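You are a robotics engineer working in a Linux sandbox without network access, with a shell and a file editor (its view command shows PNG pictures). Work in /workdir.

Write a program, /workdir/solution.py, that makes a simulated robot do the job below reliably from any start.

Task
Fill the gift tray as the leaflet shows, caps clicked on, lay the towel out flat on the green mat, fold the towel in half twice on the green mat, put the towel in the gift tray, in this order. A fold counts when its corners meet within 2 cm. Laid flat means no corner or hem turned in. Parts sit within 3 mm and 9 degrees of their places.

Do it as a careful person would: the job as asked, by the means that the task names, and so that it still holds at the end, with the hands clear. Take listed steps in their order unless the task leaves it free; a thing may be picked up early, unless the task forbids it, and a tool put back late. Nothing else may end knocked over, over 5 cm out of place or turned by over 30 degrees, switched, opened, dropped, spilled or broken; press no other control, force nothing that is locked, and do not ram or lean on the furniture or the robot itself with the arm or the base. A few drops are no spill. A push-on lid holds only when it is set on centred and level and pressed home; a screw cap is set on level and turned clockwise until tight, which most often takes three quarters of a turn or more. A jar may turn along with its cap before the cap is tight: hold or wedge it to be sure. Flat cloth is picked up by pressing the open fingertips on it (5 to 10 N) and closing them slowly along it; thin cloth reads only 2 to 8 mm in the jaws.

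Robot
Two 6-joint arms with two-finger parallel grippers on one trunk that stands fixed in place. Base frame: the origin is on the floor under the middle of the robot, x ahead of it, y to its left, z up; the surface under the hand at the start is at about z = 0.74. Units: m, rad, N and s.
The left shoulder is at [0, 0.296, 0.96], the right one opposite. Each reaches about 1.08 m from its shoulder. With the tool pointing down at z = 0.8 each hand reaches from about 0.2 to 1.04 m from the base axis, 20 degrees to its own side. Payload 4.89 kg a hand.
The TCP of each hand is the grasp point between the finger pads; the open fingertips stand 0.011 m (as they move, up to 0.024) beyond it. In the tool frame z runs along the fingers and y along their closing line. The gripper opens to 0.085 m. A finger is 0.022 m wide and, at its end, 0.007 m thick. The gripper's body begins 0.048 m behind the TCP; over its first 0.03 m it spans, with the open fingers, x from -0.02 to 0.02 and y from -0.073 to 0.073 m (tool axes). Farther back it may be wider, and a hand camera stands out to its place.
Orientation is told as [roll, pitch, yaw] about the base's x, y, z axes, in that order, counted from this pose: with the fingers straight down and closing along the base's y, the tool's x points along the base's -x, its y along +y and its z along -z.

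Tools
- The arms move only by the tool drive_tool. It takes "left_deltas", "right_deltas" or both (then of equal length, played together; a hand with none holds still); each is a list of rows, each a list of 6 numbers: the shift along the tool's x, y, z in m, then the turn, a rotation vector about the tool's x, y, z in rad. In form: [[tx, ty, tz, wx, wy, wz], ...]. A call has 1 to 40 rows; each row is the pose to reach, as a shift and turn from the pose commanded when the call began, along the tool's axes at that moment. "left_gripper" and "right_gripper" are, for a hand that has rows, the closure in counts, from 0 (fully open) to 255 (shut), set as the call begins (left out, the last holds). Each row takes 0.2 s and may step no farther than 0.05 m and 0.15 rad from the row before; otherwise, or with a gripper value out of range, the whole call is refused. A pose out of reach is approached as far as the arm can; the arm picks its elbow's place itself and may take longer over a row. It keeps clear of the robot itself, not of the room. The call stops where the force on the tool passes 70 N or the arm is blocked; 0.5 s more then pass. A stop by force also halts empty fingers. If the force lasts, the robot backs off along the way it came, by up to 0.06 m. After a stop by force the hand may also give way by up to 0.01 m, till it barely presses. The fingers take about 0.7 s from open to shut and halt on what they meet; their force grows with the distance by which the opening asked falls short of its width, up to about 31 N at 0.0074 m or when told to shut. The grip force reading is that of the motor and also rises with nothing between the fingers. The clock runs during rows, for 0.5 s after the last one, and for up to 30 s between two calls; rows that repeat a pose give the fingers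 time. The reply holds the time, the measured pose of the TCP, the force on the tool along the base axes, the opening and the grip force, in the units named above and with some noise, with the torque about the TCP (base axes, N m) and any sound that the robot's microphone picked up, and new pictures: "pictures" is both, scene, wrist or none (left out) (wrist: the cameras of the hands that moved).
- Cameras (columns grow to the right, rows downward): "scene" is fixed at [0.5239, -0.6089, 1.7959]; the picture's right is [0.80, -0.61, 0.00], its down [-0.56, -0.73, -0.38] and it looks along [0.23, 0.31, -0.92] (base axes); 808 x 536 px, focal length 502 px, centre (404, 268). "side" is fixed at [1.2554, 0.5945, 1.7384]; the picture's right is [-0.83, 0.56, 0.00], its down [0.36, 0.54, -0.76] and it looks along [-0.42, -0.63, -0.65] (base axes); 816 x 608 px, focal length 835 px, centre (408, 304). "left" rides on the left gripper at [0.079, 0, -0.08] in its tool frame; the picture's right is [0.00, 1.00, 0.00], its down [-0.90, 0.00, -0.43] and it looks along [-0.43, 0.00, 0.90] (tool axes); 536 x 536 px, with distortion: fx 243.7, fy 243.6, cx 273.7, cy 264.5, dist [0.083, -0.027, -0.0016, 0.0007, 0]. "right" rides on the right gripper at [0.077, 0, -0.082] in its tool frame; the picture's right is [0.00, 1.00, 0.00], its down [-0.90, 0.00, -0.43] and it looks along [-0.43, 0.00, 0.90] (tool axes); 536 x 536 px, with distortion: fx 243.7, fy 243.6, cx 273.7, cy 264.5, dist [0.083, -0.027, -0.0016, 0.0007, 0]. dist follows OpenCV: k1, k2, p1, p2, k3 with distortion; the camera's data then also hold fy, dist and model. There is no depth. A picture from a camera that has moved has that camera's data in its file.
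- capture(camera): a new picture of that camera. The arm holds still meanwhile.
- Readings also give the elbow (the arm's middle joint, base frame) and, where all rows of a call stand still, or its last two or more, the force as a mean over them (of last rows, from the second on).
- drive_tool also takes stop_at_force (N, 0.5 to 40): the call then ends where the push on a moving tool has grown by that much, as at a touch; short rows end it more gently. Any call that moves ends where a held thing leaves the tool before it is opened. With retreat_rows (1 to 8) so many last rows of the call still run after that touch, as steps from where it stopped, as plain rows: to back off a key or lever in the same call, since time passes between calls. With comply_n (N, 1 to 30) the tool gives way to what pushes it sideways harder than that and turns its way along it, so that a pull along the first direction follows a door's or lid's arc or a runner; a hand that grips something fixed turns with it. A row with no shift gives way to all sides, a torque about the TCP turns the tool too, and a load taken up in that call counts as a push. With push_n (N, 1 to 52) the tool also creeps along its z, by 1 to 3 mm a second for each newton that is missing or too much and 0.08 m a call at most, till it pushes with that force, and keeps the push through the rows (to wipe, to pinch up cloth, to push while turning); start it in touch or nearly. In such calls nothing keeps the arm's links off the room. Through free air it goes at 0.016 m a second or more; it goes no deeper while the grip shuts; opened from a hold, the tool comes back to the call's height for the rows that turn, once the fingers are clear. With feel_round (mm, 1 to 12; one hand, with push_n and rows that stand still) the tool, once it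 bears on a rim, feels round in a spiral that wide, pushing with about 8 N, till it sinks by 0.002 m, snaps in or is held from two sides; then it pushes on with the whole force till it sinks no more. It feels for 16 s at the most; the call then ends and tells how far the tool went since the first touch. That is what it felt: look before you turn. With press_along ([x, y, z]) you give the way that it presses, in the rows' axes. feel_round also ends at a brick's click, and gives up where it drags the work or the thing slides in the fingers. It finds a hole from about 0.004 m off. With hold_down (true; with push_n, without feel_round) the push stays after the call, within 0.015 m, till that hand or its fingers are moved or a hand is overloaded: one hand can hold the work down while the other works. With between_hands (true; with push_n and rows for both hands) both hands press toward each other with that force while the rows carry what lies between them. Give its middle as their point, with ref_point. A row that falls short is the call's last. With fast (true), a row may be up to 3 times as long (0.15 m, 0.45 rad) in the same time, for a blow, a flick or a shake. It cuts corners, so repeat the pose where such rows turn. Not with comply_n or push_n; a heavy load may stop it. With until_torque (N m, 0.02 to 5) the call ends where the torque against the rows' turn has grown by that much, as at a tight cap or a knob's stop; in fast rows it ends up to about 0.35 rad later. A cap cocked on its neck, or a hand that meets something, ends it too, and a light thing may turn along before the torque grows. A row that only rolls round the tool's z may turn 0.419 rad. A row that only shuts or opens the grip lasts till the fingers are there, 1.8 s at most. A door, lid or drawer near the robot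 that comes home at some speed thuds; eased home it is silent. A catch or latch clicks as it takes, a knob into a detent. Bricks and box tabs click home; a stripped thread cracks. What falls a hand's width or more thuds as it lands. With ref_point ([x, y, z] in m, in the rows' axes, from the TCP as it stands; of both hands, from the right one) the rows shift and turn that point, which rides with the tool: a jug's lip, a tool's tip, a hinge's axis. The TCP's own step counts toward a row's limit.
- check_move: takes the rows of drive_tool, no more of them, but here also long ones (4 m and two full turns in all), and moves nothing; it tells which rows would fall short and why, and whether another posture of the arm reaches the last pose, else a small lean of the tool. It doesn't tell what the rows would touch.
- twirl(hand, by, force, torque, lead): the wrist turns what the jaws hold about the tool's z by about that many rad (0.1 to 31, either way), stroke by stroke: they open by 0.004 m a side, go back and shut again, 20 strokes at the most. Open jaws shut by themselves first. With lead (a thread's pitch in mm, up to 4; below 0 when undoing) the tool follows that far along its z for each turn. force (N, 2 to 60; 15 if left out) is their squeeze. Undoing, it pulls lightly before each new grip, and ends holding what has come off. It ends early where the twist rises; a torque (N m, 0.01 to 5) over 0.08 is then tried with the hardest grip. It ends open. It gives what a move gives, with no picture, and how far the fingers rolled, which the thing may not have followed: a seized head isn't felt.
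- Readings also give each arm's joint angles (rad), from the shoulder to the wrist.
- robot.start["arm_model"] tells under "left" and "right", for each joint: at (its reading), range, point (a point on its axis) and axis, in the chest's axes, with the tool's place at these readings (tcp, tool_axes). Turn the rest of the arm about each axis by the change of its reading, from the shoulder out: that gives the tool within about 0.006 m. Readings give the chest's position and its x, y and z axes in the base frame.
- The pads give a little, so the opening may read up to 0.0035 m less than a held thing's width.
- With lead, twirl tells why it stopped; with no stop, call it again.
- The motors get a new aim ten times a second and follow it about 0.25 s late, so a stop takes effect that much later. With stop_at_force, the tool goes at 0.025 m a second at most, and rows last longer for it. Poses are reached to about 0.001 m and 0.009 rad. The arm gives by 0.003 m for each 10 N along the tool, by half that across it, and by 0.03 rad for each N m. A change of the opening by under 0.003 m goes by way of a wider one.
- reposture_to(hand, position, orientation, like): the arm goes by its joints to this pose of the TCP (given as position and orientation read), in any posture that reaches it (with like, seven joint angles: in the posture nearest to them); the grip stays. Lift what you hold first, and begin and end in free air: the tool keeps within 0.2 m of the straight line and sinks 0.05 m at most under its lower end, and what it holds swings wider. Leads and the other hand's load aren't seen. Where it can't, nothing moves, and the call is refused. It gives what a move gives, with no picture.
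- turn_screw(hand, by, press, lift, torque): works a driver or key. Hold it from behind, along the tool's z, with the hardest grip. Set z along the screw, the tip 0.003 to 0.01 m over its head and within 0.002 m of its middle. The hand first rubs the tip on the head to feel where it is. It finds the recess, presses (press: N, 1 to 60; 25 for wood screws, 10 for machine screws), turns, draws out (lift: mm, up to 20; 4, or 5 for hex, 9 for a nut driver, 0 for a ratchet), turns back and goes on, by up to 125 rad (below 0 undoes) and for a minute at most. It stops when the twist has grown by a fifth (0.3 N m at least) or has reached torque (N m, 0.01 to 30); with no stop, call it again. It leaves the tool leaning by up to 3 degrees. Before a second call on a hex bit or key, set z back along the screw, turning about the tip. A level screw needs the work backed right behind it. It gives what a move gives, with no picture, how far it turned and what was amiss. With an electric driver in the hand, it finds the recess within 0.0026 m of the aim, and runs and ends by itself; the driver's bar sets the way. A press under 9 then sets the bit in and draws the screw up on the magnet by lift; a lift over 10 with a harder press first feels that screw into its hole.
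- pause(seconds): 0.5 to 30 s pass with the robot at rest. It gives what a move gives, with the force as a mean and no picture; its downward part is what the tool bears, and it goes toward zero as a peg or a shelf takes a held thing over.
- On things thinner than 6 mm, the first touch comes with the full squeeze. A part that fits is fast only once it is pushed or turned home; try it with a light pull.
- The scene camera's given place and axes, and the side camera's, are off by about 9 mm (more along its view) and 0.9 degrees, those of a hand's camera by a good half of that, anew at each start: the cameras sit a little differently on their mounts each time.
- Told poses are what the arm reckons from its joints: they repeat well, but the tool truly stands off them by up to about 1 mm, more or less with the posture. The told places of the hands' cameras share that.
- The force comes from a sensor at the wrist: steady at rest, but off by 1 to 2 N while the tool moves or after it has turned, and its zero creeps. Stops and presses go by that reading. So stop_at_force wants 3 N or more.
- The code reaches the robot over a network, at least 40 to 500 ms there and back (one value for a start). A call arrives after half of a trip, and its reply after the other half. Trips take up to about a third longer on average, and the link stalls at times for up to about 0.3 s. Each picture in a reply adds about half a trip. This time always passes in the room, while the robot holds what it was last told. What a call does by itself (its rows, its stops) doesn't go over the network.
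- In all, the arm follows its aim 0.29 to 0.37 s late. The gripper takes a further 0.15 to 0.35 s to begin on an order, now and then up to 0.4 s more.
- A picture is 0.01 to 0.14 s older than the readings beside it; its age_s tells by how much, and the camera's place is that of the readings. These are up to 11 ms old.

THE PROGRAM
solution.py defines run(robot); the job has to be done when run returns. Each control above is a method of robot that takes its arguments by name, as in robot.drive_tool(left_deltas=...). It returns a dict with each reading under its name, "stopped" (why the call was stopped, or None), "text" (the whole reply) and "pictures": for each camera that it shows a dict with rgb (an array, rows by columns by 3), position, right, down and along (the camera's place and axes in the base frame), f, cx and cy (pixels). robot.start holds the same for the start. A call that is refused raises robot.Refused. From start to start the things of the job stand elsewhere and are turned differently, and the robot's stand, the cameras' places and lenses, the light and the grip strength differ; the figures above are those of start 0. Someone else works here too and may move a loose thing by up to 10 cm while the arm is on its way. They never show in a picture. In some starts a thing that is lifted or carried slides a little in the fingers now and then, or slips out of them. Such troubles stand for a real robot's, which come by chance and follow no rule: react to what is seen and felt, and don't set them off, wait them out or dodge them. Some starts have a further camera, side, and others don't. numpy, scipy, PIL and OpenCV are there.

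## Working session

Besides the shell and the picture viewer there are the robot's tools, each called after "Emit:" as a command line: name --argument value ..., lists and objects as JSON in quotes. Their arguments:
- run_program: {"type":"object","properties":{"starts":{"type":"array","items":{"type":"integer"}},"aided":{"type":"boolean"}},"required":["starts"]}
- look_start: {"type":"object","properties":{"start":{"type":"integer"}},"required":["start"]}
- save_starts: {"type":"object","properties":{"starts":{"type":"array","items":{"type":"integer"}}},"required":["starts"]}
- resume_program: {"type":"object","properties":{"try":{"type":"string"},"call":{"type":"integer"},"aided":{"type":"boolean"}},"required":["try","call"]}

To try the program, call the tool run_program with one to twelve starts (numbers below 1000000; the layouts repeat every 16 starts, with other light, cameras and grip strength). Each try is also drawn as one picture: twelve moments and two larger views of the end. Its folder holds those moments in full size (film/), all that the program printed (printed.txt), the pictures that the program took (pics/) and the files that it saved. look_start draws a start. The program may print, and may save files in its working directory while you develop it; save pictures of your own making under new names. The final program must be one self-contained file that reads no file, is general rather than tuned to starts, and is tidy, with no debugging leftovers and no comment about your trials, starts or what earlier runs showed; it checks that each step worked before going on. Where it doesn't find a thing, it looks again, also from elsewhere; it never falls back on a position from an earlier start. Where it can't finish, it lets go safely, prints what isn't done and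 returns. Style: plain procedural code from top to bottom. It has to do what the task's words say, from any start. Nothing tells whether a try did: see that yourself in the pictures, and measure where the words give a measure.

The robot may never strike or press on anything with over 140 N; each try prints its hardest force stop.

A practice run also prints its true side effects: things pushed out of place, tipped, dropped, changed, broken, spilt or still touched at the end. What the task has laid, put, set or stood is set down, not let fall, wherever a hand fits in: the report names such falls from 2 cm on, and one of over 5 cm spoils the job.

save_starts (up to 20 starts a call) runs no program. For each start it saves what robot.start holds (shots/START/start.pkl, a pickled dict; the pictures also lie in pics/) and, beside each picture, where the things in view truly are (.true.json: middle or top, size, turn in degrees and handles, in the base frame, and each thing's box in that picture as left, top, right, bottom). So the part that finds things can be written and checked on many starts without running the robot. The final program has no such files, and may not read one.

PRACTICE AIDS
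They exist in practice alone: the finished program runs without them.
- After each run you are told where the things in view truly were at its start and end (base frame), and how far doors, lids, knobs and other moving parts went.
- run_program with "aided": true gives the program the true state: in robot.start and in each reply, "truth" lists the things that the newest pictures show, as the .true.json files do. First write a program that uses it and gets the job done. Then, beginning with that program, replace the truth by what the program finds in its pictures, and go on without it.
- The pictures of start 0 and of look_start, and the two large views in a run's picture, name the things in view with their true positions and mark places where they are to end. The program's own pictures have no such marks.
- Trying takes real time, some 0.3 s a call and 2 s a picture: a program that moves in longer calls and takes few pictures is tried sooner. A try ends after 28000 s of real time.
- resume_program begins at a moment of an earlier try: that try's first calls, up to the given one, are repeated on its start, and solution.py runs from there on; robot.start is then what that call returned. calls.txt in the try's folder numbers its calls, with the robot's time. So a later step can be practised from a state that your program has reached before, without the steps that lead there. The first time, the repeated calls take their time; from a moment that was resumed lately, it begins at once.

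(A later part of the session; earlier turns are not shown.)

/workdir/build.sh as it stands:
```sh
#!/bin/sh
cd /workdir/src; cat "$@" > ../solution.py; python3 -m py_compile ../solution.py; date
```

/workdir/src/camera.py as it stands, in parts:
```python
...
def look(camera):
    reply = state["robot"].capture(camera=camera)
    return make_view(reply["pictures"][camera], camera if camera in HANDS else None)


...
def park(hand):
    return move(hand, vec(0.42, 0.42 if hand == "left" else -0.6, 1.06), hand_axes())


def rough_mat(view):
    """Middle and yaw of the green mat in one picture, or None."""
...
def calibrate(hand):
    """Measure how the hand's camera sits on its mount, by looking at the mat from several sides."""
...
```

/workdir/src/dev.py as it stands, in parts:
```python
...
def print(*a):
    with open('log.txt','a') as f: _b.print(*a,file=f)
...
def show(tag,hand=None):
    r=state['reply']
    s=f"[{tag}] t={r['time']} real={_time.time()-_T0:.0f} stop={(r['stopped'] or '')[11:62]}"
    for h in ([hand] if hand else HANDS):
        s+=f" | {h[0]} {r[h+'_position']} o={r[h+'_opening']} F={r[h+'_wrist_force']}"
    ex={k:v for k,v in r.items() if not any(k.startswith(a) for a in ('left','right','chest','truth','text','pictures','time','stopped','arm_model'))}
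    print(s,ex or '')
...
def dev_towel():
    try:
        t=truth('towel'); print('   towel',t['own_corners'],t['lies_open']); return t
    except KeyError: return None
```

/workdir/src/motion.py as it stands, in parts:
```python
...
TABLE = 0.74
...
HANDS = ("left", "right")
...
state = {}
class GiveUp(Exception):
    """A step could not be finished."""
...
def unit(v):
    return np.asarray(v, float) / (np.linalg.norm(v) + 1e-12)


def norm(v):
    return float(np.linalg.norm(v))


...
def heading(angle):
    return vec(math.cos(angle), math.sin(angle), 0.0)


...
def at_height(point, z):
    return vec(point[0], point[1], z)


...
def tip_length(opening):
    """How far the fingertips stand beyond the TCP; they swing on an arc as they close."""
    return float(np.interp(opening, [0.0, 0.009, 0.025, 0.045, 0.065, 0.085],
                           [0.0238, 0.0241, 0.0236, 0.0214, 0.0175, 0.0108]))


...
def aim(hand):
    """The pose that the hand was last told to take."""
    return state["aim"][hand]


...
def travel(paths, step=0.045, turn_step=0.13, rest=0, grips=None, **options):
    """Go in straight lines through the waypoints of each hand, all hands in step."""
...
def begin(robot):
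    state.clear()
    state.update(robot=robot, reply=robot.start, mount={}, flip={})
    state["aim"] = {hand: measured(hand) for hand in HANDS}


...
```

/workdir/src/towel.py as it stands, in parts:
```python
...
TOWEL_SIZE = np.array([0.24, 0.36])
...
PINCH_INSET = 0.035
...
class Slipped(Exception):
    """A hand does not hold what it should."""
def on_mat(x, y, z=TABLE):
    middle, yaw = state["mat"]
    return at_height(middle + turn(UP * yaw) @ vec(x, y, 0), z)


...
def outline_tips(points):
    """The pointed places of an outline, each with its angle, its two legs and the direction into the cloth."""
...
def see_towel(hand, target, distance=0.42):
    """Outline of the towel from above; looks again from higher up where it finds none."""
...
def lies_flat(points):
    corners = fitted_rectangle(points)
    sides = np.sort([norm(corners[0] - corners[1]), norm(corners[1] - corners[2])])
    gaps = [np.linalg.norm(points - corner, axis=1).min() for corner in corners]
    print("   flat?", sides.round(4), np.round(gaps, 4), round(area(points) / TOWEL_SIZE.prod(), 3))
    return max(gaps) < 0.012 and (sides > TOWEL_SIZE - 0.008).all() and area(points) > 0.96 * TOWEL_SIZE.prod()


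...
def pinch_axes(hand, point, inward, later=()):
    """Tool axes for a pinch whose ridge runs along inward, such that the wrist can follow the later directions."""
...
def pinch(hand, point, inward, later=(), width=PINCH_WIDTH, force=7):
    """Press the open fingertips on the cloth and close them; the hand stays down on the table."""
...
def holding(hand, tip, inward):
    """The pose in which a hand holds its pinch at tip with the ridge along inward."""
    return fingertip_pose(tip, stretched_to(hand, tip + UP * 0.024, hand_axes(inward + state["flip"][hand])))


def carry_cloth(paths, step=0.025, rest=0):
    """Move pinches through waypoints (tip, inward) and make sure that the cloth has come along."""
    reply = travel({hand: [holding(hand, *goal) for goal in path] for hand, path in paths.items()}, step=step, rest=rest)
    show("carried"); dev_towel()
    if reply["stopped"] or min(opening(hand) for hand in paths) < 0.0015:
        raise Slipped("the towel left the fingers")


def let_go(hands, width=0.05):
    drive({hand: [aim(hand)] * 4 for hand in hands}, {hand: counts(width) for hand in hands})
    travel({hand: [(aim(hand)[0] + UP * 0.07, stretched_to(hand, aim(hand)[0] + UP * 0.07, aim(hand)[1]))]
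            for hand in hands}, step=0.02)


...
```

```bash
cd /workdir; cat src/towel.py src/dev.py src/e3.py; cat ld.py mont.py tops.py
```

```text
# ---------------------------------------------------------------- seeing the towel

TOWEL_SIZE = np.array([0.24, 0.36])
CLOTH_TOP = TABLE + 0.003
PINCH_INSET = 0.035
PINCH_WIDTH = 0.065


class Slipped(Exception):
    """A hand does not hold what it should."""


def on_mat(x, y, z=TABLE):
    middle, yaw = state["mat"]
    return at_height(middle + turn(UP * yaw) @ vec(x, y, 0), z)


def other(hand):
    return "right" if hand == "left" else "left"


def towel_outline(view, z=CLOTH_TOP):
    """The towel's outline seen from above, one point every millimetre, or None."""
    grid = plan_grid(on_mat(0, -0.03), 0.28, 0.48, z, 0.001)
    red, blue = colour_ratios(view["rgb"], 0.8)
    purple = sample(np.where(free_pixels(view) > 0, blue + 0.3 * red, -1).astype(np.float32), project(view, grid))
    patch = largest_patch(cv2.morphologyEx(np.uint8(purple > 0.12), cv2.MORPH_OPEN, np.ones((3, 3))))
    if patch.sum() < 5000:
        return None
    border = max(cv2.findContours(np.uint8(patch), cv2.RETR_EXTERNAL, cv2.CHAIN_APPROX_NONE)[0], key=len)[:, 0]
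    points = ndimage.gaussian_filter1d(grid[border[:, 1], border[:, 0]], 1.0, axis=0, mode="wrap")
    if area(points) < 0:
        points = points[::-1]
    length = np.r_[0, np.cumsum(np.linalg.norm(np.diff(points, axis=0), axis=1))]
    return np.column_stack([np.interp(np.arange(0, length[-1], 0.001), length, points[:, k]) for k in range(3)])


def area(points):
    following = np.roll(points, -1, axis=0)
    return float(np.sum(points[:, 0] * following[:, 1] - points[:, 1] * following[:, 0]) / 2)


def outline_tips(points):
    """The pointed places of an outline, each with its angle, its two legs and the direction into the cloth."""
    ahead, behind = np.roll(points, -25, axis=0) - points, np.roll(points, 25, axis=0) - points
    angles = np.arctan2(np.cross(ahead, behind)[:, 2], np.sum(ahead * behind, axis=1)) % (2 * math.pi)
    tips = []
    for i in np.flatnonzero((angles == ndimage.minimum_filter1d(angles, 41, mode="wrap")) & (angles < 2.4)):
        legs, bend = [], 0.0
        for way in (1, -1):
            leg = points[(i + way * np.arange(5, 36)) % len(points)]
            legs.append(unit(leg[-1] - leg[0]))
            bend += np.abs(np.cross(leg - leg[0], legs[-1])[:, 2]).max()
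        angle = math.acos(np.clip(legs[0] @ legs[1], -1, 1))
        tips.append({"point": points[i], "legs": legs, "inward": bearing(legs[0] + legs[1]), "angle": angle,
                     "doubt": abs(angle - math.pi / 2) + 100 * bend})
    return tips


def see_towel(hand, target, distance=0.42):
    """Outline of the towel from above; looks again from higher up where it finds none."""
    for extra in (0.0, 0.08):
        view = look_from(hand, *viewpoint(hand, target, distance + extra, 0.0), grip=0)
        points = towel_outline(view)
        keep("towel", (view, dev_towel(), state["mat"][0], points))
        if points is not None:
            return points
    raise GiveUp("the towel is nowhere to be seen")


def fitted_rectangle(points):
    """Corners of the smallest rectangle round an outline: far left, near left, near right, far right."""
    middle, sides, angle = cv2.minAreaRect(points[:, :2].astype(np.float32))
    corners = rectangle(vec(*middle, CLOTH_TOP), sides[0] / 2, sides[1] / 2, math.radians(angle))
    return np.roll(corners, -np.argmax((corners - corners.mean(axis=0)) @ heading(state["mat"][1] + math.pi / 4)), axis=0)


def lies_flat(points):
    corners = fitted_rectangle(points)
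    sides = np.sort([norm(corners[0] - corners[1]), norm(corners[1] - corners[2])])
    gaps = [np.linalg.norm(points - corner, axis=1).min() for corner in corners]
    print("   flat?", sides.round(4), np.round(gaps, 4), round(area(points) / TOWEL_SIZE.prod(), 3))
    return max(gaps) < 0.012 and (sides > TOWEL_SIZE - 0.008).all() and area(points) > 0.96 * TOWEL_SIZE.prod()


# ---------------------------------------------------------------- handling cloth

def fingertip_pose(tip, axes, width=0.0):
    return tip - axes[:, 2] * tip_length(width), axes


def pinch_axes(hand, point, inward, later=()):
    """Tool axes for a pinch whose ridge runs along inward, such that the wrist can follow the later directions."""
    options = []
    for flip in (0.0, math.pi):
        arm = arm_posture(hand, point, hand_axes())[0]
        roll = wrap(inward + flip - arm)
        if any(abs(roll + wrap(angle - inward)) > 2.85 for angle in later):
            continue
        for lean in np.arange(-0.6, 0.41, 0.05):
            axes = hand_axes(inward + flip, lean)
            if all(in_reach(hand, *fingertip_pose(at_height(point, z), axes)) for z in (TABLE, TABLE + 0.06)):
                options.append((abs(lean) + 0.05 * flip + 0.02 * abs(roll), flip, axes))
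    return min(options, key=lambda option: option[0])[1:] if options else None


def pinch(hand, point, inward, later=(), width=PINCH_WIDTH, force=7):
    """Press the open fingertips on the cloth and close them; the hand stays down on the table."""
    found = pinch_axes(hand, point, inward, later)
    if found is None:
        raise Slipped("out of reach")
    state["flip"][hand], axes = found
    travel({hand: [fingertip_pose(at_height(point, TABLE + z), axes, width) for z in (0.075, 0.018)]},
           grips={hand: counts(width)})
    move(hand, *fingertip_pose(at_height(point, TABLE - 0.005), axes, width), step=0.004, stop_at_force=5)
    set_grip(hand, 255, rows=4, push_n=force)
    show("pinched", hand)
    shift(hand, UP * 0.004)


def holding(hand, tip, inward):
    """The pose in which a hand holds its pinch at tip with the ridge along inward."""
    return fingertip_pose(tip, stretched_to(hand, tip + UP * 0.024, hand_axes(inward + state["flip"][hand])))


def carry_cloth(paths, step=0.025, rest=0):
    """Move pinches through waypoints (tip, inward) and make sure that the cloth has come along."""
    reply = travel({hand: [holding(hand, *goal) for goal in path] for hand, path in paths.items()}, step=step, rest=rest)
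    show("carried"); dev_towel()
    if reply["stopped"] or min(opening(hand) for hand in paths) < 0.0015:
        raise Slipped("the towel left the fingers")


def let_go(hands, width=0.05):
    drive({hand: [aim(hand)] * 4 for hand in hands}, {hand: counts(width) for hand in hands})
    travel({hand: [(aim(hand)[0] + UP * 0.07, stretched_to(hand, aim(hand)[0] + UP * 0.07, aim(hand)[1]))]
            for hand in hands}, step=0.02)


def pinch_corner(hand, tip, later=()):
    point = tip["point"] + heading(tip["inward"]) * PINCH_INSET
    pinch(hand, point, tip["inward"], later)
    return point


def drag_out(tip):
    """Hang the towel from a tip in the left hand and draw it over the mat, so that its lowest corner trails flat."""
    point = pinch_corner("left", tip, later=())
    back = state["mat"][1] - math.pi / 2
    carry_cloth({"left": [(at_height(point, TABLE + 0.04), tip["inward"])]}, step=0.01)
    carry_cloth({"left": [(on_mat(-0.05, 0.0, TABLE + 0.36), tip["inward"]), (on_mat(-0.05, -0.03, TABLE + 0.48), tip["inward"]),
                          (on_mat(-0.03, -0.19, TABLE + 0.48), back)]}, step=0.035, rest=4)
    end = on_mat(-0.03, 0.31, TABLE + 0.03)
    carry_cloth({"left": [(on_mat(-0.03, -0.14, TABLE + 0.43), back), (on_mat(-0.03, 0.11, TABLE + 0.25), back), (end, back)]})
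    tips = outline_tips(see_towel("right", on_mat(-0.02, -0.05), 0.36))
    trailing = max(tips, key=lambda t: norm(t["point"] - end))
    return trailing, norm(trailing["point"] - end), end


def spread_diagonal(corner, end):
    """Take the diagonal in both hands and lay it down so that the two other corners trail apart."""
    yaw = state["mat"][1]
    inward = {"left": yaw - math.pi / 2, "right": yaw + math.pi / 2}
    point = pinch_corner("right", corner, later=[inward["right"]])
    half = min(norm(end - point), norm(TOWEL_SIZE) - 2 * PINCH_INSET) / 2 - 0.004
    carry_cloth({"right": [(at_height(point, TABLE + 0.04), corner["inward"])]}, step=0.01)
    path = [(-0.1, 0.24), (-0.2, 0.24), (-0.16, 0.19), (0.0, 0.09), (0.11, 0.015)]
    carry_cloth({hand: [(on_mat(x, side * half, TABLE + z), inward[hand]) for x, z in path]
                 for hand, side in (("left", 1), ("right", -1))})


def lay_by_long_edge(way):
    """Hang the towel from the long edge in the hands and draw it flat on the mat, away (+1) or toward the robot (-1)."""
    half = TOWEL_SIZE[1] / 2 - PINCH_INSET * math.sqrt(0.5) - 0.002
    inward = {hand: state["mat"][1] + math.atan2(-side, -way) for hand, side in (("left", 1), ("right", -1))}
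    start, end = (-0.2, 0.075) if way > 0 else (0.17, -0.125)
    path = [(0.0, 0.26), (start, 0.26), (start + way * 0.04, 0.21), (end - way * 0.1, 0.07), (end, 0.008)]
    carry_cloth({hand: [(on_mat(x, side * half, TABLE + z), inward[hand]) for x, z in path]
                 for hand, side in (("left", 1), ("right", -1))})
    let_go(HANDS)


def unfold(points):
    """From a heap to a towel drawn out by one long edge."""
    tips = [t for t in outline_tips(points) if pinch_axes("left", t["point"], t["inward"])]
    tip = min(tips, key=lambda t: t["doubt"])
    for _ in range(3):
        corner, length, end = drag_out(tip)
        print("   trailing", corner["point"].round(3), round(length, 3), round(corner["angle"], 2))
        if length > norm(TOWEL_SIZE) - PINCH_INSET - 0.03:
            break
        park("right")
        let_go(["left"])
        tip = corner
    else:
        raise Slipped("no corner was caught")
    diagonal = unit(at_height(end - corner["point"], 0))
    short_leg = min(corner["legs"], key=lambda leg: leg @ diagonal)
    mover = "right" if np.cross(diagonal, short_leg)[2] > 0 else "left"
    print("   mover", mover, [round(float(leg @ diagonal), 2) for leg in corner["legs"]])
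    spread_diagonal(corner, end)
    let_go([mover])
    side = 1 if mover == "left" else -1
    tips = outline_tips(see_towel(mover, on_mat(-0.03, 0.05 * side), 0.32))
    tip = min(tips, key=lambda t: norm(t["point"] - on_mat(-0.09, 0.083 * side)))
    point = pinch_corner(mover, tip, later=[state["mat"][1] - side * math.pi / 4])
    carry_cloth({mover: [(at_height(point, TABLE + 0.04), tip["inward"])]}, step=0.01)
    lay_by_long_edge(-1)

import time as _time, pickle as _pickle, builtins as _b
def print(*a):
    with open('log.txt','a') as f: _b.print(*a,file=f)
_N=[0]
def keep(tag,obj):
    _N[0]+=1
    with open(f'k{_N[0]:03d}_{tag}.pkl','wb') as f: _pickle.dump(obj,f)
_T0=_time.time()
def truth(name, key='centre'):
    for t in state['reply'].get('truth') or []:
        if t['name']==name and key in t: state.setdefault('truth',{})[name,key]=t
    return state['truth'][name,key]
def show(tag,hand=None):
    r=state['reply']
    s=f"[{tag}] t={r['time']} real={_time.time()-_T0:.0f} stop={(r['stopped'] or '')[11:62]}"
    for h in ([hand] if hand else HANDS):
        s+=f" | {h[0]} {r[h+'_position']} o={r[h+'_opening']} F={r[h+'_wrist_force']}"
    ex={k:v for k,v in r.items() if not any(k.startswith(a) for a in ('left','right','chest','truth','text','pictures','time','stopped','arm_model'))}
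    print(s,ex or '')
def snap(cam):
    r=state['robot'].capture(camera=cam)
    if 'truth' in r:
        state['reply']=dict(state['reply'],truth=r['truth'])
    return r['pictures'][cam]
def towel_truth():
    t=truth('towel'); print('   towel',t['own_corners'],t['lies_open'],t['top_z']); return np.array(t['own_corners'])

_TINS={0:(0.651,-0.702),1:(0.899,-0.581),2:(0.79,-0.623),3:(0.794,-0.605),4:(1.025,-0.635),5:(0.855,-0.754),6:(0.895,-0.754),7:(0.59,-0.694),8:(0.75,-0.76),9:(0.617,-0.568),10:(0.875,-0.735),11:(0.812,-0.735),12:(0.841,-0.773),13:(0.804,-0.752),14:(1.003,-0.718),15:(0.594,-0.75)}
def layout():
    c=truth('balm tin')['centre']
    return min(_TINS,key=lambda k:norm(np.array(_TINS[k])-c[:2]))
def dev_towel():
    try:
        t=truth('towel'); print('   towel',t['own_corners'],t['lies_open']); return t
    except KeyError: return None

def run(robot):
    begin(robot)
    park('left'); park('right')
    state['mat']=rough_mat(look('scene'))
    calibrate('left'); park('left')
    calibrate('right')
    print(state['mount'],state['mat'])
    pts=see_towel('right',on_mat(0,0)); park('right')
    try:
        unfold(pts)
    except Slipped as e:
        print('SLIP',e); let_go(HANDS)
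    park('left')
    pts=see_towel('right',on_mat(0,0))
    print(lies_flat(pts))
import sys,glob,pickle,json,time
sys.path.insert(0,'/workdir')
from mont import mont
def load_src(*names):
    import builtins
    g=sys._getframe(1).f_globals
    exec(compile(''.join(open('/workdir/src/'+n+'.py').read() for n in names),'src','exec'),g)
    g.setdefault('keep',lambda *a:None)
def true_things(i):
    T={}
    for j in (i%16,i%16+16):
      for c in ['scene','left','right','side']:
        try:
            for t in json.load(open(f'/workdir/shots/{j}/pics/000_{c}.true.json'))['things']:
                T[t['name']+('_top' if 'top' in t else '')]=t
        except FileNotFoundError: pass
    return T
def start_of(f): return int(f.split('_start')[1].split('/')[0].split('_')[0])
def files(p): return sorted(glob.glob('/workdir/runs/'+p),key=lambda f:(start_of(f),f))
def pk(f): return pickle.load(open(f,'rb'))
import sys, cv2, numpy as np
def mont(files, out, cols=2, scale=1.0, labels=None):
    ims=[cv2.imread(f) if isinstance(f,str) else f for f in files]
    ims=[cv2.resize(i,None,fx=scale,fy=scale,interpolation=cv2.INTER_AREA if scale<1 else cv2.INTER_CUBIC) for i in ims]
    h=max(i.shape[0] for i in ims); w=max(i.shape[1] for i in ims)
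    rows=(len(ims)+cols-1)//cols
    M=np.zeros((rows*h,cols*w,3),np.uint8)
    for k,i in enumerate(ims):
        r,c=divmod(k,cols); M[r*h:r*h+i.shape[0],c*w:c*w+i.shape[1]]=i
        if labels: cv2.putText(M,str(labels[k]),(c*w+4,r*h+18),0,0.6,(0,255,255),2)
    cv2.imwrite(out,M)
if __name__=='__main__':
    mont(sys.argv[4:],sys.argv[1],int(sys.argv[2]),float(sys.argv[3]))
import sys,glob,pickle
sys.path.insert(0,'/workdir')
exec(open('/workdir/src/motion.py').read()+open('/workdir/src/camera.py').read()+open('/workdir/src/towel.py').read())
from mont import mont
def top_img(f,cell=0.0015):
    D=pickle.load(open(f,'rb')); v,t,m=D[:3]
    g=plan_grid(m,0.21,0.28,0.745,cell)
    im=sample(v['rgb'],project(v,g))[...,::-1].copy()
    im=np.clip(im*(150/np.percentile(im,90)),0,255).astype(np.uint8)
    if t:
      for k,c in enumerate(t['own_corners']):
        q=on_plane(v,project(v,[c]),0.745)[0]
        px=(int((q[1]-g[0,0,1])/cell),int((q[0]-g[0,0,0])/cell))
        cv2.circle(im,px,4,[(0,0,255),(0,255,255),(255,0,0),(255,255,255)][k],1)
    if len(D)>3 and D[3] is not None:
        P=lambda q:(int((q[1]-g[0,0,1])/cell),int((q[0]-g[0,0,0])/cell))
        for q in D[3][::6]: cv2.circle(im,P(q),0,(0,0,0),1)
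        for tp in outline_tips(D[3]): cv2.line(im,P(tp['point']),P(tp['point']+0.02*heading(tp['inward'])),(0,140,255),1)
    return im[::-1,::-1].copy(),(t['lies_open'] if t else '')
if __name__=='__main__':
    fs=sorted(glob.glob(sys.argv[1]),key=lambda f:(int(f.split('_start')[1].split('/')[0].split('_')[0]),f))
    r=[top_img(f) for f in fs]
    mont([x[0] for x in r],'/workdir/v/a.png',int(sys.argv[2]),float(sys.argv[3]) if len(sys.argv)>3 else 1,[f.split('_start')[1][:-4]+f' {x[1]}' for f,x in zip(fs,r)])
```

View /workdir/start0/pics/000_scene.png

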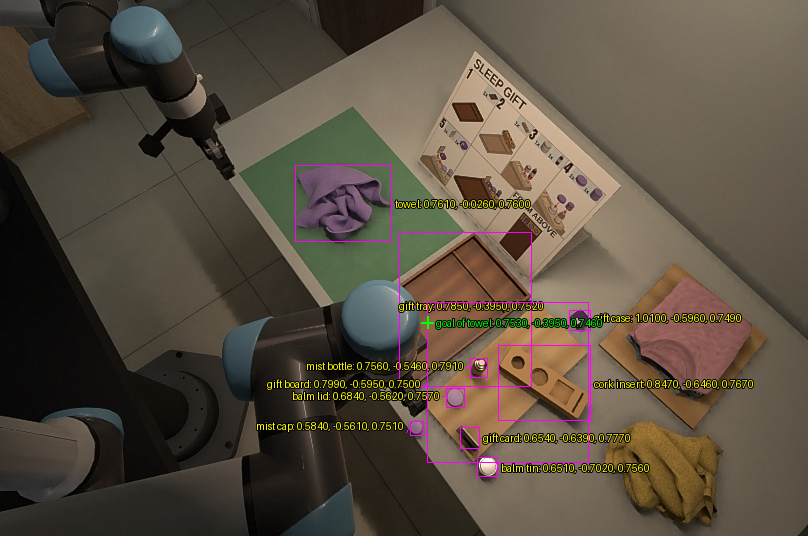

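```bash
cd /workdir; python3 tops.py "runs/009_*/k*towel.pkl" 4 0.9; for s in 0 2 4 9; do echo == $s; cat runs/009_start$s/log.txt | cut -c1-220; done
```

```text
== 0
calib left [-0.002   0.0091 -0.0039 -0.0113 -0.0051  0.0038  0.7742 -0.0407  0.7405
 -0.0012  0.3495  0.4697] 0.12013171176564826 1249
calib right [-1.700e-03 -8.500e-03 -4.200e-03 -9.100e-03  1.000e-04  4.000e-03
  7.754e-01 -4.040e-02  7.386e-01 -5.000e-04  3.498e-01  4.701e-01] 0.1687348316355386 1181
{'left': array([-0.00204411,  0.00909527, -0.00391524, -0.01126713, -0.00505059,
        0.00377853]), 'right': array([-1.66796922e-03, -8.48098124e-03, -4.17129195e-03, -9.07868930e-03,
        7.04556307e-05,  3.95375013e-03])} (array([ 0.77541186, -0.04042742,  0.74      ]), np.float64(-0.0005308118436387932))
   towel [[0.688, -0.082, 0.77], [0.635, -0.018, 0.743], [0.684, -0.01, 0.757], [0.85, -0.112, 0.75]] 0.28
[pinched] t=84.2 real=153 stop= | l [0.8403, -0.0626, 0.772] o=0.0112 F=[-0.3, 2.0, 5.9] 
[carried] t=86.9 real=168 stop= | l [0.8367, -0.0626, 0.8004] o=0.0109 F=[0.0, 0.0, 0.3] | r [0.4209, -0.6003, 1.0609] o=0.0851 F=[-0.1, 0.0, 0.5] 
   towel [[0.687, -0.082, 0.771], [0.635, -0.018, 0.743], [0.709, 0.001, 0.75], [0.836, -0.083, 0.752]] 0.27
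[carried] t=94.2 real=199 stop= | l [0.7312, -0.2215, 1.2332] o=0.0104 F=[-1.5, 0.5, -0.1] | r [0.421, -0.6003, 1.0609] o=0.0851 F=[-0.1, 0.1, -0.1] 
   towel [[0.782, -0.242, 0.903], [0.705, -0.266, 0.82], [0.691, -0.345, 1.128], [0.774, -0.236, 1.207]] 0.1
[carried] t=100.7 real=230 stop= | l [0.744, 0.269, 0.7916] o=0.0101 F=[0.3, -0.1, 1.2] | r [0.4208, -0.6004, 1.0609] o=0.0851 F=[-0.2, 0.9, 0.9] 
   towel [[0.773, -0.003, 0.743], [0.753, -0.102, 0.748], [0.805, 0.129, 0.761], [0.763, 0.274, 0.743]] 0.37
   towel [[0.773, -0.003, 0.743], [0.753, -0.102, 0.748], [0.805, 0.129, 0.761], [0.762, 0.274, 0.743]] 0.37
   trailing [ 0.708 -0.109  0.743] 0.381 1.59
   mover left [0.3, 0.95]
[pinched] t=113.5 real=290 stop= | r [0.7286, -0.0786, 0.7686] o=0.0084 F=[-0.8, 1.5, 7.2] 
[carried] t=116.4 real=307 stop= | l [0.7439, 0.2688, 0.7915] o=0.0101 F=[-0.6, -0.2, 0.5] | r [0.7265, -0.0807, 0.7999] o=0.0084 F=[0.4, 0.3, -0.8] 
   towel [[0.774, -0.005, 0.744], [0.728, -0.087, 0.773], [0.804, 0.128, 0.763], [0.762, 0.274, 0.743]] 0.34
[carried] t=124.1 real=357 stop= | l [0.8847, 0.1307, 0.7762] o=0.0101 F=[0.0, -1.5, 2.2] | r [0.8844, -0.213, 0.7758] o=0.0081 F=[0.6, 0.7, 2.0] 
   towel [[0.801, -0.152, 0.775], [0.888, -0.219, 0.743], [0.931, -0.023, 0.745], [0.911, 0.128, 0.743]] 0.31
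   towel [[0.801, -0.152, 0.775], [0.888, -0.219, 0.743], [0.931, -0.024, 0.744], [0.892, 0.184, 0.743]] 0.34
[pinched] t=142.0 real=455 stop= | l [0.7631, -0.1431, 0.8329] o=0.0 F=[-0.3, -0.7, -0.2] 
[carried] t=144.3 real=468 stop= | l [0.7625, -0.1438, 0.8354] o=0.0 F=[-0.3, -0.4, 0.9] | r [0.8843, -0.213, 0.7761] o=0.0081 F=[0.5, 0.5, 1.7] 
   towel [[0.801, -0.152, 0.775], [0.888, -0.219, 0.743], [0.931, -0.024, 0.744], [0.892, 0.184, 0.743]] 0.34
SLIP the towel left the fingers
   towel [[0.782, -0.146, 0.776], [0.883, -0.216, 0.743], [0.932, -0.024, 0.744], [0.892, 0.184, 0.743]] 0.37
   flat? [0.1579 0.4526] [0.0371 0.0851 0.0842 0.0145] 0.498
False
== 2
calib left [-0.005  -0.0011 -0.009  -0.0074 -0.0073 -0.0046  0.7755 -0.09    0.7399
  0.0008  0.35    0.4699] 0.08052959302971843 1193
calib right [ 1.000e-03  3.400e-03  1.000e-03 -8.000e-04  2.000e-03 -3.200e-03
  7.759e-01 -8.930e-02  7.391e-01  2.000e-04  3.498e-01  4.699e-01] 0.1227038938776461 1170
{'left': array([-0.00496004, -0.00106976, -0.00901684, -0.0074078 , -0.00731285,
       -0.00460634]), 'right': array([ 0.00101911,  0.0033967 ,  0.00103774, -0.00081744,  0.00195584,
       -0.00321183])} (array([ 0.77588303, -0.08931644,  0.74      ]), np.float64(0.0001936650799298699))
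   towel [[0.653, -0.069, 0.771], [0.639, 0.015, 0.743], [0.703, 0.036, 0.782], [0.768, -0.171, 0.752]] 0.26
[pinched] t=74.0 real=134 stop= | l [0.6705, -0.0063, 0.7647] o=0.0056 F=[0.3, 2.4, 8.1] 
[carried] t=76.4 real=146 stop= | l [0.6685, -0.006, 0.7994] o=0.0056 F=[0.0, 0.2, -0.2] | r [0.4197, -0.5994, 1.0594] o=0.0852 F=[0.3, -1.0, -0.2] 
   towel [[0.649, -0.07, 0.773], [0.635, 0.002, 0.781], [0.705, 0.038, 0.78], [0.768, -0.171, 0.752]] 0.25
[carried] t=82.5 real=176 stop= | l [0.7312, -0.2661, 1.2302] o=0.0056 F=[0.5, 0.1, 0.1] | r [0.4196, -0.5995, 1.0594] o=0.0852 F=[-0.4, 0.1, -0.4] 
   towel [[0.766, -0.33, 1.033], [0.745, -0.251, 1.195], [0.7, -0.208, 0.908], [0.772, -0.356, 0.804]] 0.14
[carried] t=88.7 real=201 stop= | l [0.7449, 0.2209, 0.7888] o=0.0056 F=[-0.2, 0.0, -0.9] | r [0.4197, -0.5993, 1.0595] o=0.0852 F=[0.2, -0.4, 0.0] 
   towel [[0.737, 0.086, 0.743], [0.733, 0.254, 0.769], [0.735, -0.032, 0.743], [0.753, -0.232, 0.743]] 0.54
   towel [[0.737, 0.086, 0.743], [0.733, 0.254, 0.769], [0.735, -0.032, 0.743], [0.753, -0.232, 0.743]] 0.54
   trailing [ 0.753 -0.229  0.743] 0.451 1.57
   mover left [0.53, 0.85]
[pinched] t=101.8 real=251 stop= | r [0.7603, -0.1943, 0.7675] o=0.0044 F=[0.2, 1.1, 7.0] 
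[carried] t=104.2 real=264 stop= | l [0.7448, 0.2207, 0.7889] o=0.0056 F=[0.1, -0.1, -0.8] | r [0.7598, -0.195, 0.7993] o=0.0044 F=[-0.1, 0.8, -1.3] 
   towel [[0.736, 0.085, 0.743], [0.733, 0.254, 0.769], [0.737, -0.034, 0.743], [0.753, -0.227, 0.793]] 0.48
[carried] t=111.6 real=300 stop= | l [0.8849, 0.0885, 0.774] o=0.0056 F=[0.0, 0.6, 0.0] | r [0.885, -0.2672, 0.7751] o=0.0044 F=[-0.3, 0.4, 0.9] 
   towel [[0.683, 0.022, 0.743], [0.873, 0.121, 0.754], [0.682, -0.191, 0.743], [0.887, -0.3, 0.768]] 0.5
   towel [[0.681, 0.02, 0.743], [0.901, 0.126, 0.751], [0.682, -0.192, 0.743], [0.886, -0.3, 0.768]] 0.51
[pinched] t=129.1 real=382 stop= | l [0.7147, 0.0031, 0.7673] o=0.0064 F=[0.4, -0.7, 7.2] 
[carried] t=131.5 real=395 stop= | l [0.714, 0.0034, 0.7999] o=0.0064 F=[0.2, -0.3, -0.7] | r [0.8845, -0.2671, 0.7758] o=0.0044 F=[-0.1, 0.0, 0.8] 
   towel [[0.681, 0.021, 0.799], [0.886, 0.141, 0.743], [0.689, -0.176, 0.743], [0.886, -0.3, 0.769]] 0.5
[carried] t=139.2 real=431 stop= | l [0.6502, 0.0644, 0.7692] o=0.006 F=[0.0, 0.0, 0.8] | r [0.6495, -0.243, 0.7713] o=0.0044 F=[0.5, -0.1, -1.4] 
   towel [[0.625, 0.092, 0.769], [0.855, 0.057, 0.743], [0.874, -0.298, 0.743], [0.625, -0.266, 0.765]] 0.83
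   towel [[0.619, 0.092, 0.754], [0.854, 0.057, 0.745], [0.884, -0.297, 0.743], [0.615, -0.278, 0.743]] 0.89
   flat? [0.288 0.403] [0.0363 0.0107 0.0175 0.0221] 1.164
False
== 4
calib left [ 1.000e-03  2.000e-04  4.000e-04 -1.500e-03  7.500e-03 -2.200e-03
  8.253e-01 -3.890e-02  7.405e-01  8.000e-04  3.499e-01  4.700e-01] 0.11113410365965978 1158
calib right [-7.000e-04  3.000e-04  6.400e-03 -6.600e-03  1.500e-03  4.800e-03
  8.243e-01 -3.870e-02  7.390e-01  1.200e-03  3.500e-01  4.702e-01] 0.14187655706726315 1136
{'left': array([ 0.00101455,  0.00024061,  0.00042196, -0.0014986 ,  0.00753099,
       -0.00222765]), 'right': array([-0.00074859,  0.00029855,  0.00636198, -0.0065567 ,  0.00152447,
        0.00483221])} (array([ 0.82429035, -0.03869898,  0.74      ]), np.float64(0.001244855377140963))
   towel [[0.734, -0.079, 0.744], [0.711, 0.072, 0.743], [0.769, 0.104, 0.781], [0.9, -0.063, 0.743]] 0.29
[pinched] t=80.0 real=139 stop= | l [0.7583, -0.0507, 0.767] o=0.0063 F=[0.1, -0.1, 6.6] 
[carried] t=82.8 real=151 stop= | l [0.7579, -0.0504, 0.7993] o=0.0059 F=[-0.1, -0.2, -0.7] | r [0.4197, -0.6, 1.0602] o=0.0851 F=[-0.1, 0.4, -0.3] 
   towel [[0.733, -0.074, 0.79], [0.709, 0.068, 0.743], [0.769, 0.104, 0.781], [0.9, -0.063, 0.743]] 0.26
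[carried] t=91.1 real=186 stop= | l [0.782, -0.2174, 1.2285] o=0.0046 F=[3.7, -2.0, -6.8] | r [0.4197, -0.6001, 1.0602] o=0.0851 F=[0.2, 0.2, 0.3] 
   towel [[0.797, -0.196, 1.209], [0.824, -0.232, 1.028], [0.807, -0.313, 0.777], [0.854, -0.219, 0.865]] 0.12
[carried] t=97.6 real=209 stop= | l [0.7959, 0.2717, 0.7945] o=0.0046 F=[4.9, -3.0, -5.0] | r [0.4197, -0.6001, 1.0602] o=0.0851 F=[0.4, 0.5, -0.3] 
   towel [[0.798, 0.302, 0.782], [0.825, 0.176, 0.743], [0.791, -0.197, 0.747], [0.828, 0.001, 0.743]] 0.39
   towel [[0.798, 0.301, 0.782], [0.825, 0.176, 0.743], [0.791, -0.197, 0.747], [0.828, 0.001, 0.743]] 0.39
   trailing [ 0.791 -0.196  0.743] 0.468 1.4
   mover left [0.73, 0.8]
[pinched] t=111.7 real=261 stop= | r [0.7909, -0.1578, 0.7665] o=0.0084 F=[-1.9, 0.0, 7.2] 
[carried] t=114.8 real=277 stop= | l [0.7958, 0.2716, 0.7946] o=0.0046 F=[5.1, -2.6, -4.6] | r [0.7927, -0.1617, 0.8007] o=0.0084 F=[-0.1, 0.4, -0.5] 
   towel [[0.798, 0.302, 0.782], [0.825, 0.176, 0.743], [0.802, -0.2, 0.786], [0.83, 0.001, 0.743]] 0.35
[carried] t=122.4 real=314 stop= | l [0.9328, 0.1386, 0.7797] o=0.0046 F=[5.0, -2.7, -4.4] | r [0.9346, -0.2164, 0.7758] o=0.0084 F=[-0.3, 0.4, 0.1] 
   towel [[0.935, 0.168, 0.767], [0.804, 0.092, 0.743], [0.946, -0.254, 0.761], [0.717, -0.156, 0.754]] 0.45
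   towel [[0.939, 0.171, 0.749], [0.804, 0.091, 0.743], [0.946, -0.254, 0.761], [0.715, -0.155, 0.747]] 0.48
[pinched] t=138.3 real=380 stop= | l [0.8092, 0.0655, 0.7715] o=0.0091 F=[1.3, -2.8, 7.2] 
[carried] t=140.9 real=395 stop= | l [0.8068, 0.0665, 0.7991] o=0.008 F=[0.5, -0.7, -1.1] | r [0.9344, -0.2162, 0.7757] o=0.0084 F=[-0.5, 0.9, -0.3] 
   towel [[0.871, 0.185, 0.748], [0.796, 0.078, 0.769], [0.945, -0.254, 0.762], [0.725, -0.125, 0.747]] 0.44
[carried] t=148.9 real=437 stop= | l [0.7, 0.1141, 0.7761] o=0.0066 F=[4.9, -1.0, 11.4] | r [0.7, -0.1917, 0.7712] o=0.0038 F=[1.1, 1.6, 3.6] 
   towel [[0.757, 0.232, 0.747], [0.708, 0.133, 0.741], [0.671, -0.215, 0.757], [0.837, -0.011, 0.743]] 0.36
   towel [[0.783, 0.24, 0.749], [0.705, 0.151, 0.743], [0.711, -0.227, 0.749], [0.836, -0.011, 0.743]] 0.4
   flat? [0.1533 0.4689] [0.016  0.0871 0.0145 0.0987] 0.518
False
== 9
calib left [-5.700e-03  3.400e-03 -9.100e-03  1.000e-04  3.800e-03  5.000e-04
  7.747e-01 -3.930e-02  7.402e-01  7.000e-04  3.495e-01  4.699e-01] 0.12303416181301238 1202
calib right [ 0.0032  0.0008  0.0126 -0.0019 -0.0039  0.0085  0.7749 -0.0395  0.739
  0.      0.3501  0.4702] 0.12748659529144135 1152
{'left': array([-0.00569931,  0.00336941, -0.00905748,  0.00010881,  0.00376063,
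        0.00045051]), 'right': array([ 0.00315111,  0.00083773,  0.01255917, -0.00189276, -0.00394283,
        0.00848879])} (array([ 0.77494629, -0.03954067,  0.74      ]), np.float64(3.034574397126466e-05))
   towel [[0.709, -0.053, 0.757], [0.699, 0.033, 0.743], [0.747, 0.031, 0.752], [0.891, -0.101, 0.746]] 0.26
[pinched] t=82.7 real=148 stop= | l [0.8204, 0.0765, 0.7669] o=0.0125 F=[1.8, 0.1, 7.3] 
[carried] t=85.7 real=162 stop= | l [0.8194, 0.0775, 0.8004] o=0.0122 F=[1.4, 0.3, -0.7] | r [0.4193, -0.5998, 1.0599] o=0.0851 F=[-0.2, 0.1, -0.3] 
   towel [[0.709, -0.053, 0.757], [0.699, 0.033, 0.743], [0.778, 0.045, 0.749], [0.877, -0.117, 0.743]] 0.25
[carried] t=91.5 real=190 stop= | l [0.7324, -0.2191, 1.2338] o=0.0109 F=[2.4, 0.2, -1.9] | r [0.4194, -0.5997, 1.0599] o=0.0851 F=[-0.5, -0.1, -0.3] 
   towel [[0.726, -0.346, 0.907], [0.677, -0.253, 1.024], [0.707, -0.263, 1.188], [0.776, -0.348, 1.043]] 0.13
[carried] t=98.1 real=220 stop= | l [0.7444, 0.2712, 0.7909] o=0.0099 F=[1.6, -0.1, 0.2] | r [0.4194, -0.5998, 1.0599] o=0.0851 F=[-0.7, 0.0, -0.2] 
   towel [[0.726, -0.1, 0.744], [0.742, 0.126, 0.744], [0.71, 0.23, 0.743], [0.759, 0.026, 0.756]] 0.39
   towel [[0.726, -0.1, 0.744], [0.742, 0.126, 0.744], [0.71, 0.23, 0.743], [0.759, 0.026, 0.756]] 0.39
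   trailing [ 0.726 -0.098  0.743] 0.37 1.5
   mover right [0.81, 0.64]
[pinched] t=113.0 real=282 stop= | r [0.7237, -0.0637, 0.7673] o=0.0048 F=[1.1, 0.8, 6.0] 
[carried] t=116.0 real=296 stop= | l [0.7444, 0.2711, 0.7908] o=0.0099 F=[0.9, 0.3, 0.1] | r [0.7227, -0.0637, 0.8004] o=0.0048 F=[0.4, 0.0, -0.2] 
   towel [[0.728, -0.095, 0.802], [0.741, 0.126, 0.744], [0.71, 0.23, 0.743], [0.753, 0.026, 0.763]] 0.35
[carried] t=123.6 real=338 stop= | l [0.8832, 0.1243, 0.777] o=0.0099 F=[-0.7, 0.0, 6.1] | r [0.884, -0.2037, 0.7761] o=0.0048 F=[-0.5, 0.4, 0.4] 
   towel [[0.887, -0.236, 0.777], [0.713, -0.049, 0.743], [0.831, 0.095, 0.753], [0.742, -0.032, 0.743]] 0.36
   towel [[0.899, -0.242, 0.761], [0.712, -0.047, 0.743], [0.831, 0.095, 0.753], [0.742, -0.031, 0.743]] 0.37
[pinched] t=141.8 real=425 stop= | r [0.7492, -0.0429, 0.7716] o=0.0048 F=[1.4, 2.0, 7.0] 
[carried] t=144.5 real=446 stop= | l [0.8831, 0.1231, 0.7778] o=0.0102 F=[-2.1, -3.6, 3.1] | r [0.7473, -0.0452, 0.799] o=0.0045 F=[2.7, 3.3, -1.2] 
   towel [[0.861, -0.245, 0.763], [0.712, -0.043, 0.779], [0.835, 0.085, 0.747], [0.742, -0.04, 0.743]] 0.35
[carried] t=152.5 real=490 stop= | l [0.6494, 0.1072, 0.7733] o=0.0077 F=[2.6, -24.9, 2.9] | r [0.6477, -0.1867, 0.7713] o=0.0035 F=[-0.7, 22.4, 0.8] 
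   towel [[0.882, -0.2, 0.746], [0.623, -0.21, 0.75], [0.631, 0.053, 0.757], [0.899, 0.075, 0.751]] 0.73
   towel [[0.882, -0.2, 0.746], [0.614, -0.193, 0.744], [0.628, 0.039, 0.749], [0.899, 0.075, 0.751]] 0.76
   flat? [0.2909 0.3448] [0.0116 0.0279 0.0112 0.0223] 1.007
False
```

View /workdir/v/a.png

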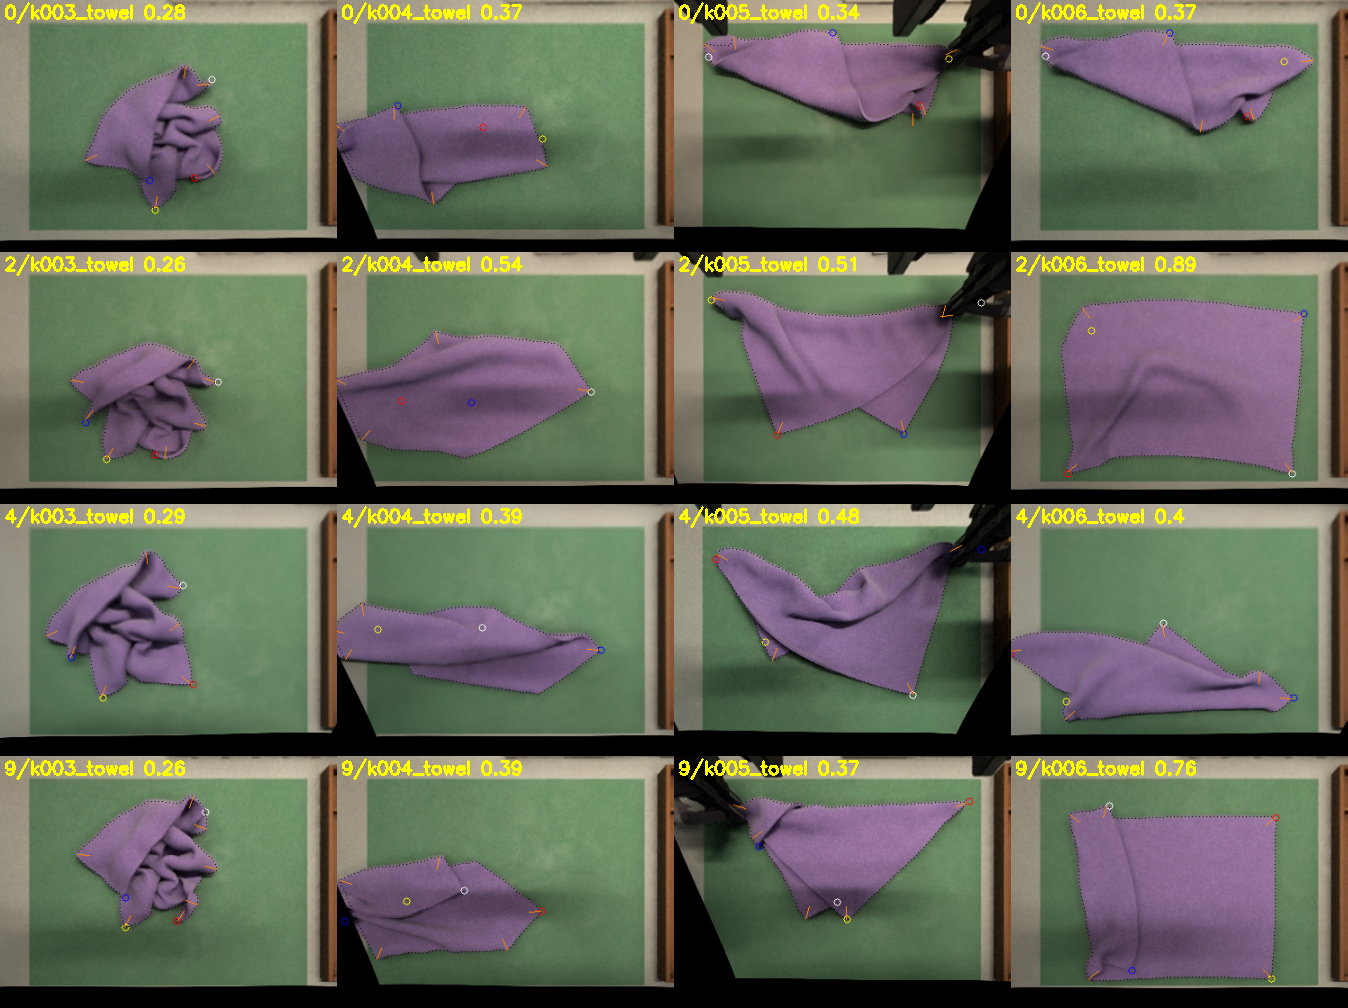

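```bash
cd /workdir; python3 - <<'E'
s=open('src/towel.py').read()
s=s.replace("TOWEL_SIZE = np.array([0.24, 0.36])","TOWEL_SIZE = np.array([0.27, 0.40])")
s=s[:s.index("def drag_out(tip):")]
s+='''def fingertip(hand):
    point, axes = aim(hand)
    return point + axes[:, 2] * tip_length(0.0)


def both_hands(path, half, inward, **options):
    """Carry two pinches side by side through places (x on the mat, height)."""
    carry_cloth({hand: [(on_mat(x, side * half, TABLE + z), inward[hand]) for x, z in path]
                 for hand, side in zip(HANDS, (1, -1))}, **options)


def facing(way):
    """The directions of the two ridges when the cloth trails the hands, or hangs between them (way 0)."""
    return {hand: state["mat"][1] + math.atan2(-side, -way) for hand, side in zip(HANDS, (1, -1))}


def lift_corner(hand, tip, later=()):
    point = tip["point"] + heading(tip["inward"]) * PINCH_INSET
    pinch(hand, point, tip["inward"], later)
    carry_cloth({hand: [(at_height(point, TABLE + 0.04), tip["inward"])]}, step=0.01)


def pull_taut(height, inward):
    """Lift the towel in both hands and draw them apart till it is taut; returns half of their distance."""
    half = min(norm(fingertip("left") - fingertip("right")) / 2 - 0.01, 0.17)
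    both_hands([(-0.03, height)], half, inward, rest=3)
    reply = travel({hand: [holding(hand, on_mat(-0.03, side * 0.25, TABLE + height), inward[hand])]
                    for hand, side in zip(HANDS, (1, -1))}, step=0.005, stop_at_force=3.5)
    half = norm(fingertip("left") - fingertip("right")) / 2
    show("taut %.3f" % (2 * half)); dev_towel()
    if not reply["stopped"]:
        raise Slipped("the towel does not come taut")
    return half


def lay_down(way, half, inward, depth):
    """Draw the hanging towel down on the mat, away from the robot (+1) or toward it (-1)."""
    start, end = (-0.19, 0.09) if way > 0 else (0.15, -0.125)
    both_hands([(start, depth + 0.04), (start + way * 0.04, depth - 0.01), (end - way * 0.08, 0.06), (end, 0.01)], half, inward)


def drag_out(tip):
    """Hang the towel from a tip in the left hand and draw it over the mat, so that its lowest corner trails flat."""
    lift_corner("left", tip)
    back = state["mat"][1] - math.pi / 2
    carry_cloth({"left": [(on_mat(-0.05, 0.0, TABLE + 0.36), tip["inward"]), (on_mat(-0.05, 0.0, TABLE + 0.5), tip["inward"]),
                          (on_mat(-0.05, -0.02, TABLE + 0.5), back), (on_mat(-0.05, -0.18, TABLE + 0.5), back)]}, step=0.035, rest=4)
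    end = on_mat(-0.04, 0.33, TABLE + 0.03)
    carry_cloth({"left": [(on_mat(-0.04, -0.13, TABLE + 0.44), back), (on_mat(-0.04, 0.13, TABLE + 0.25), back), (end, back)]})
    tips = outline_tips(see_towel("right", on_mat(-0.02, -0.05), 0.36))
    trailing = max(tips, key=lambda t: norm(t["point"] - end))
    return trailing, norm(trailing["point"] - end)


def take_long_edge_from_heap(points):
    """By way of the diagonal, end with the two corners of a long edge in the hands."""
    tips = [t for t in outline_tips(points) if pinch_axes("left", t["point"], t["inward"])]
    corner = min(tips, key=lambda t: t["doubt"])
    for _ in range(3):
        park("right")
        corner, length = drag_out(corner)
        print("   trailing", corner["point"].round(3), round(length, 3), round(corner["angle"], 2))
        if length > norm(TOWEL_SIZE) - PINCH_INSET - 0.03:
            break
        let_go(["left"])
    else:
        raise Slipped("no corner was caught")
    diagonal = unit(at_height(fingertip("left") - corner["point"], 0))
    short_leg = min(corner["legs"], key=lambda leg: leg @ diagonal)
    mover, side = ("right", -1) if np.cross(diagonal, short_leg)[2] > 0 else ("left", 1)
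    print("   mover", mover, [round(float(leg @ diagonal), 2) for leg in corner["legs"]])
    lift_corner("right", corner, later=[facing(0)["right"]])
    lay_down(1, pull_taut(0.27, facing(0)), facing(0), 0.225)
    let_go([mover])
    tips = outline_tips(see_towel(mover, on_mat(-0.03, 0.05 * side), 0.32))
    tip = min(tips, key=lambda t: norm(t["point"] - on_mat(-0.13, 0.09 * side)))
    lift_corner(mover, tip, later=[facing(-1)[mover]])
    return -1


def long_edge(points):
    """The best two corners of an outline that span a long edge across the mat, with the way to draw them; or None."""
    tips = [t for t in outline_tips(points) if t["doubt"] < 0.8]
    across = heading(state["mat"][1] + math.pi / 2)
    pairs = [(a["doubt"] + b["doubt"], a, b) for a in tips for b in tips
             if abs(norm(a["point"] - b["point"]) - TOWEL_SIZE[1] + 0.005) < 0.025 and (a["point"] - b["point"]) @ across > 0.3]
    if not pairs:
        return None
    _, left, right = min(pairs, key=lambda pair: pair[0])
    body = np.cross(left["point"] - right["point"], points.mean(axis=0) - right["point"])[2]
    return left, right, 1 if body > 0 else -1


def lay_flat():
    for attempt in range(4):
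        park("left")
        points = see_towel("right", on_mat(0, 0))
        if lies_flat(points):
            return points
        try:
            edge = long_edge(points)
            if edge:
                way = edge[2]
                print("   long edge", way, edge[0]["doubt"], edge[1]["doubt"])
                for hand, tip in zip(HANDS[::-1], edge[1::-1]):
                    lift_corner(hand, tip, later=[facing(way)[hand]])
            else:
                way = take_long_edge_from_heap(points)
            lay_down(way, pull_taut(0.3, facing(way)), facing(way), 0.25)
        except Slipped as trouble:
            print("SLIP", trouble)
        let_go(HANDS)
    raise GiveUp("the towel does not lie flat")
'''
s=s[:s.index("def pinch_corner")]+s[s.index("def fingertip(hand)"):]
open('src/towel.py','w').write(s)
open('src/e3.py','w').write('''
def run(robot):
    begin(robot)
    park('left'); park('right')
    state['mat']=rough_mat(look('scene'))
    calibrate('left'); park('left')
    calibrate('right')
    try:
        lay_flat()
        print('FLAT')
    except GiveUp as e:
        print('GIVEUP',e)
''')
E
sed -i 's/for attempt in range(4):/for attempt in range(3):/' src/towel.py
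./build.sh motion.py camera.py towel.py dev.py e3.py
```

```text
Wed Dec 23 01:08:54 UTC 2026
```

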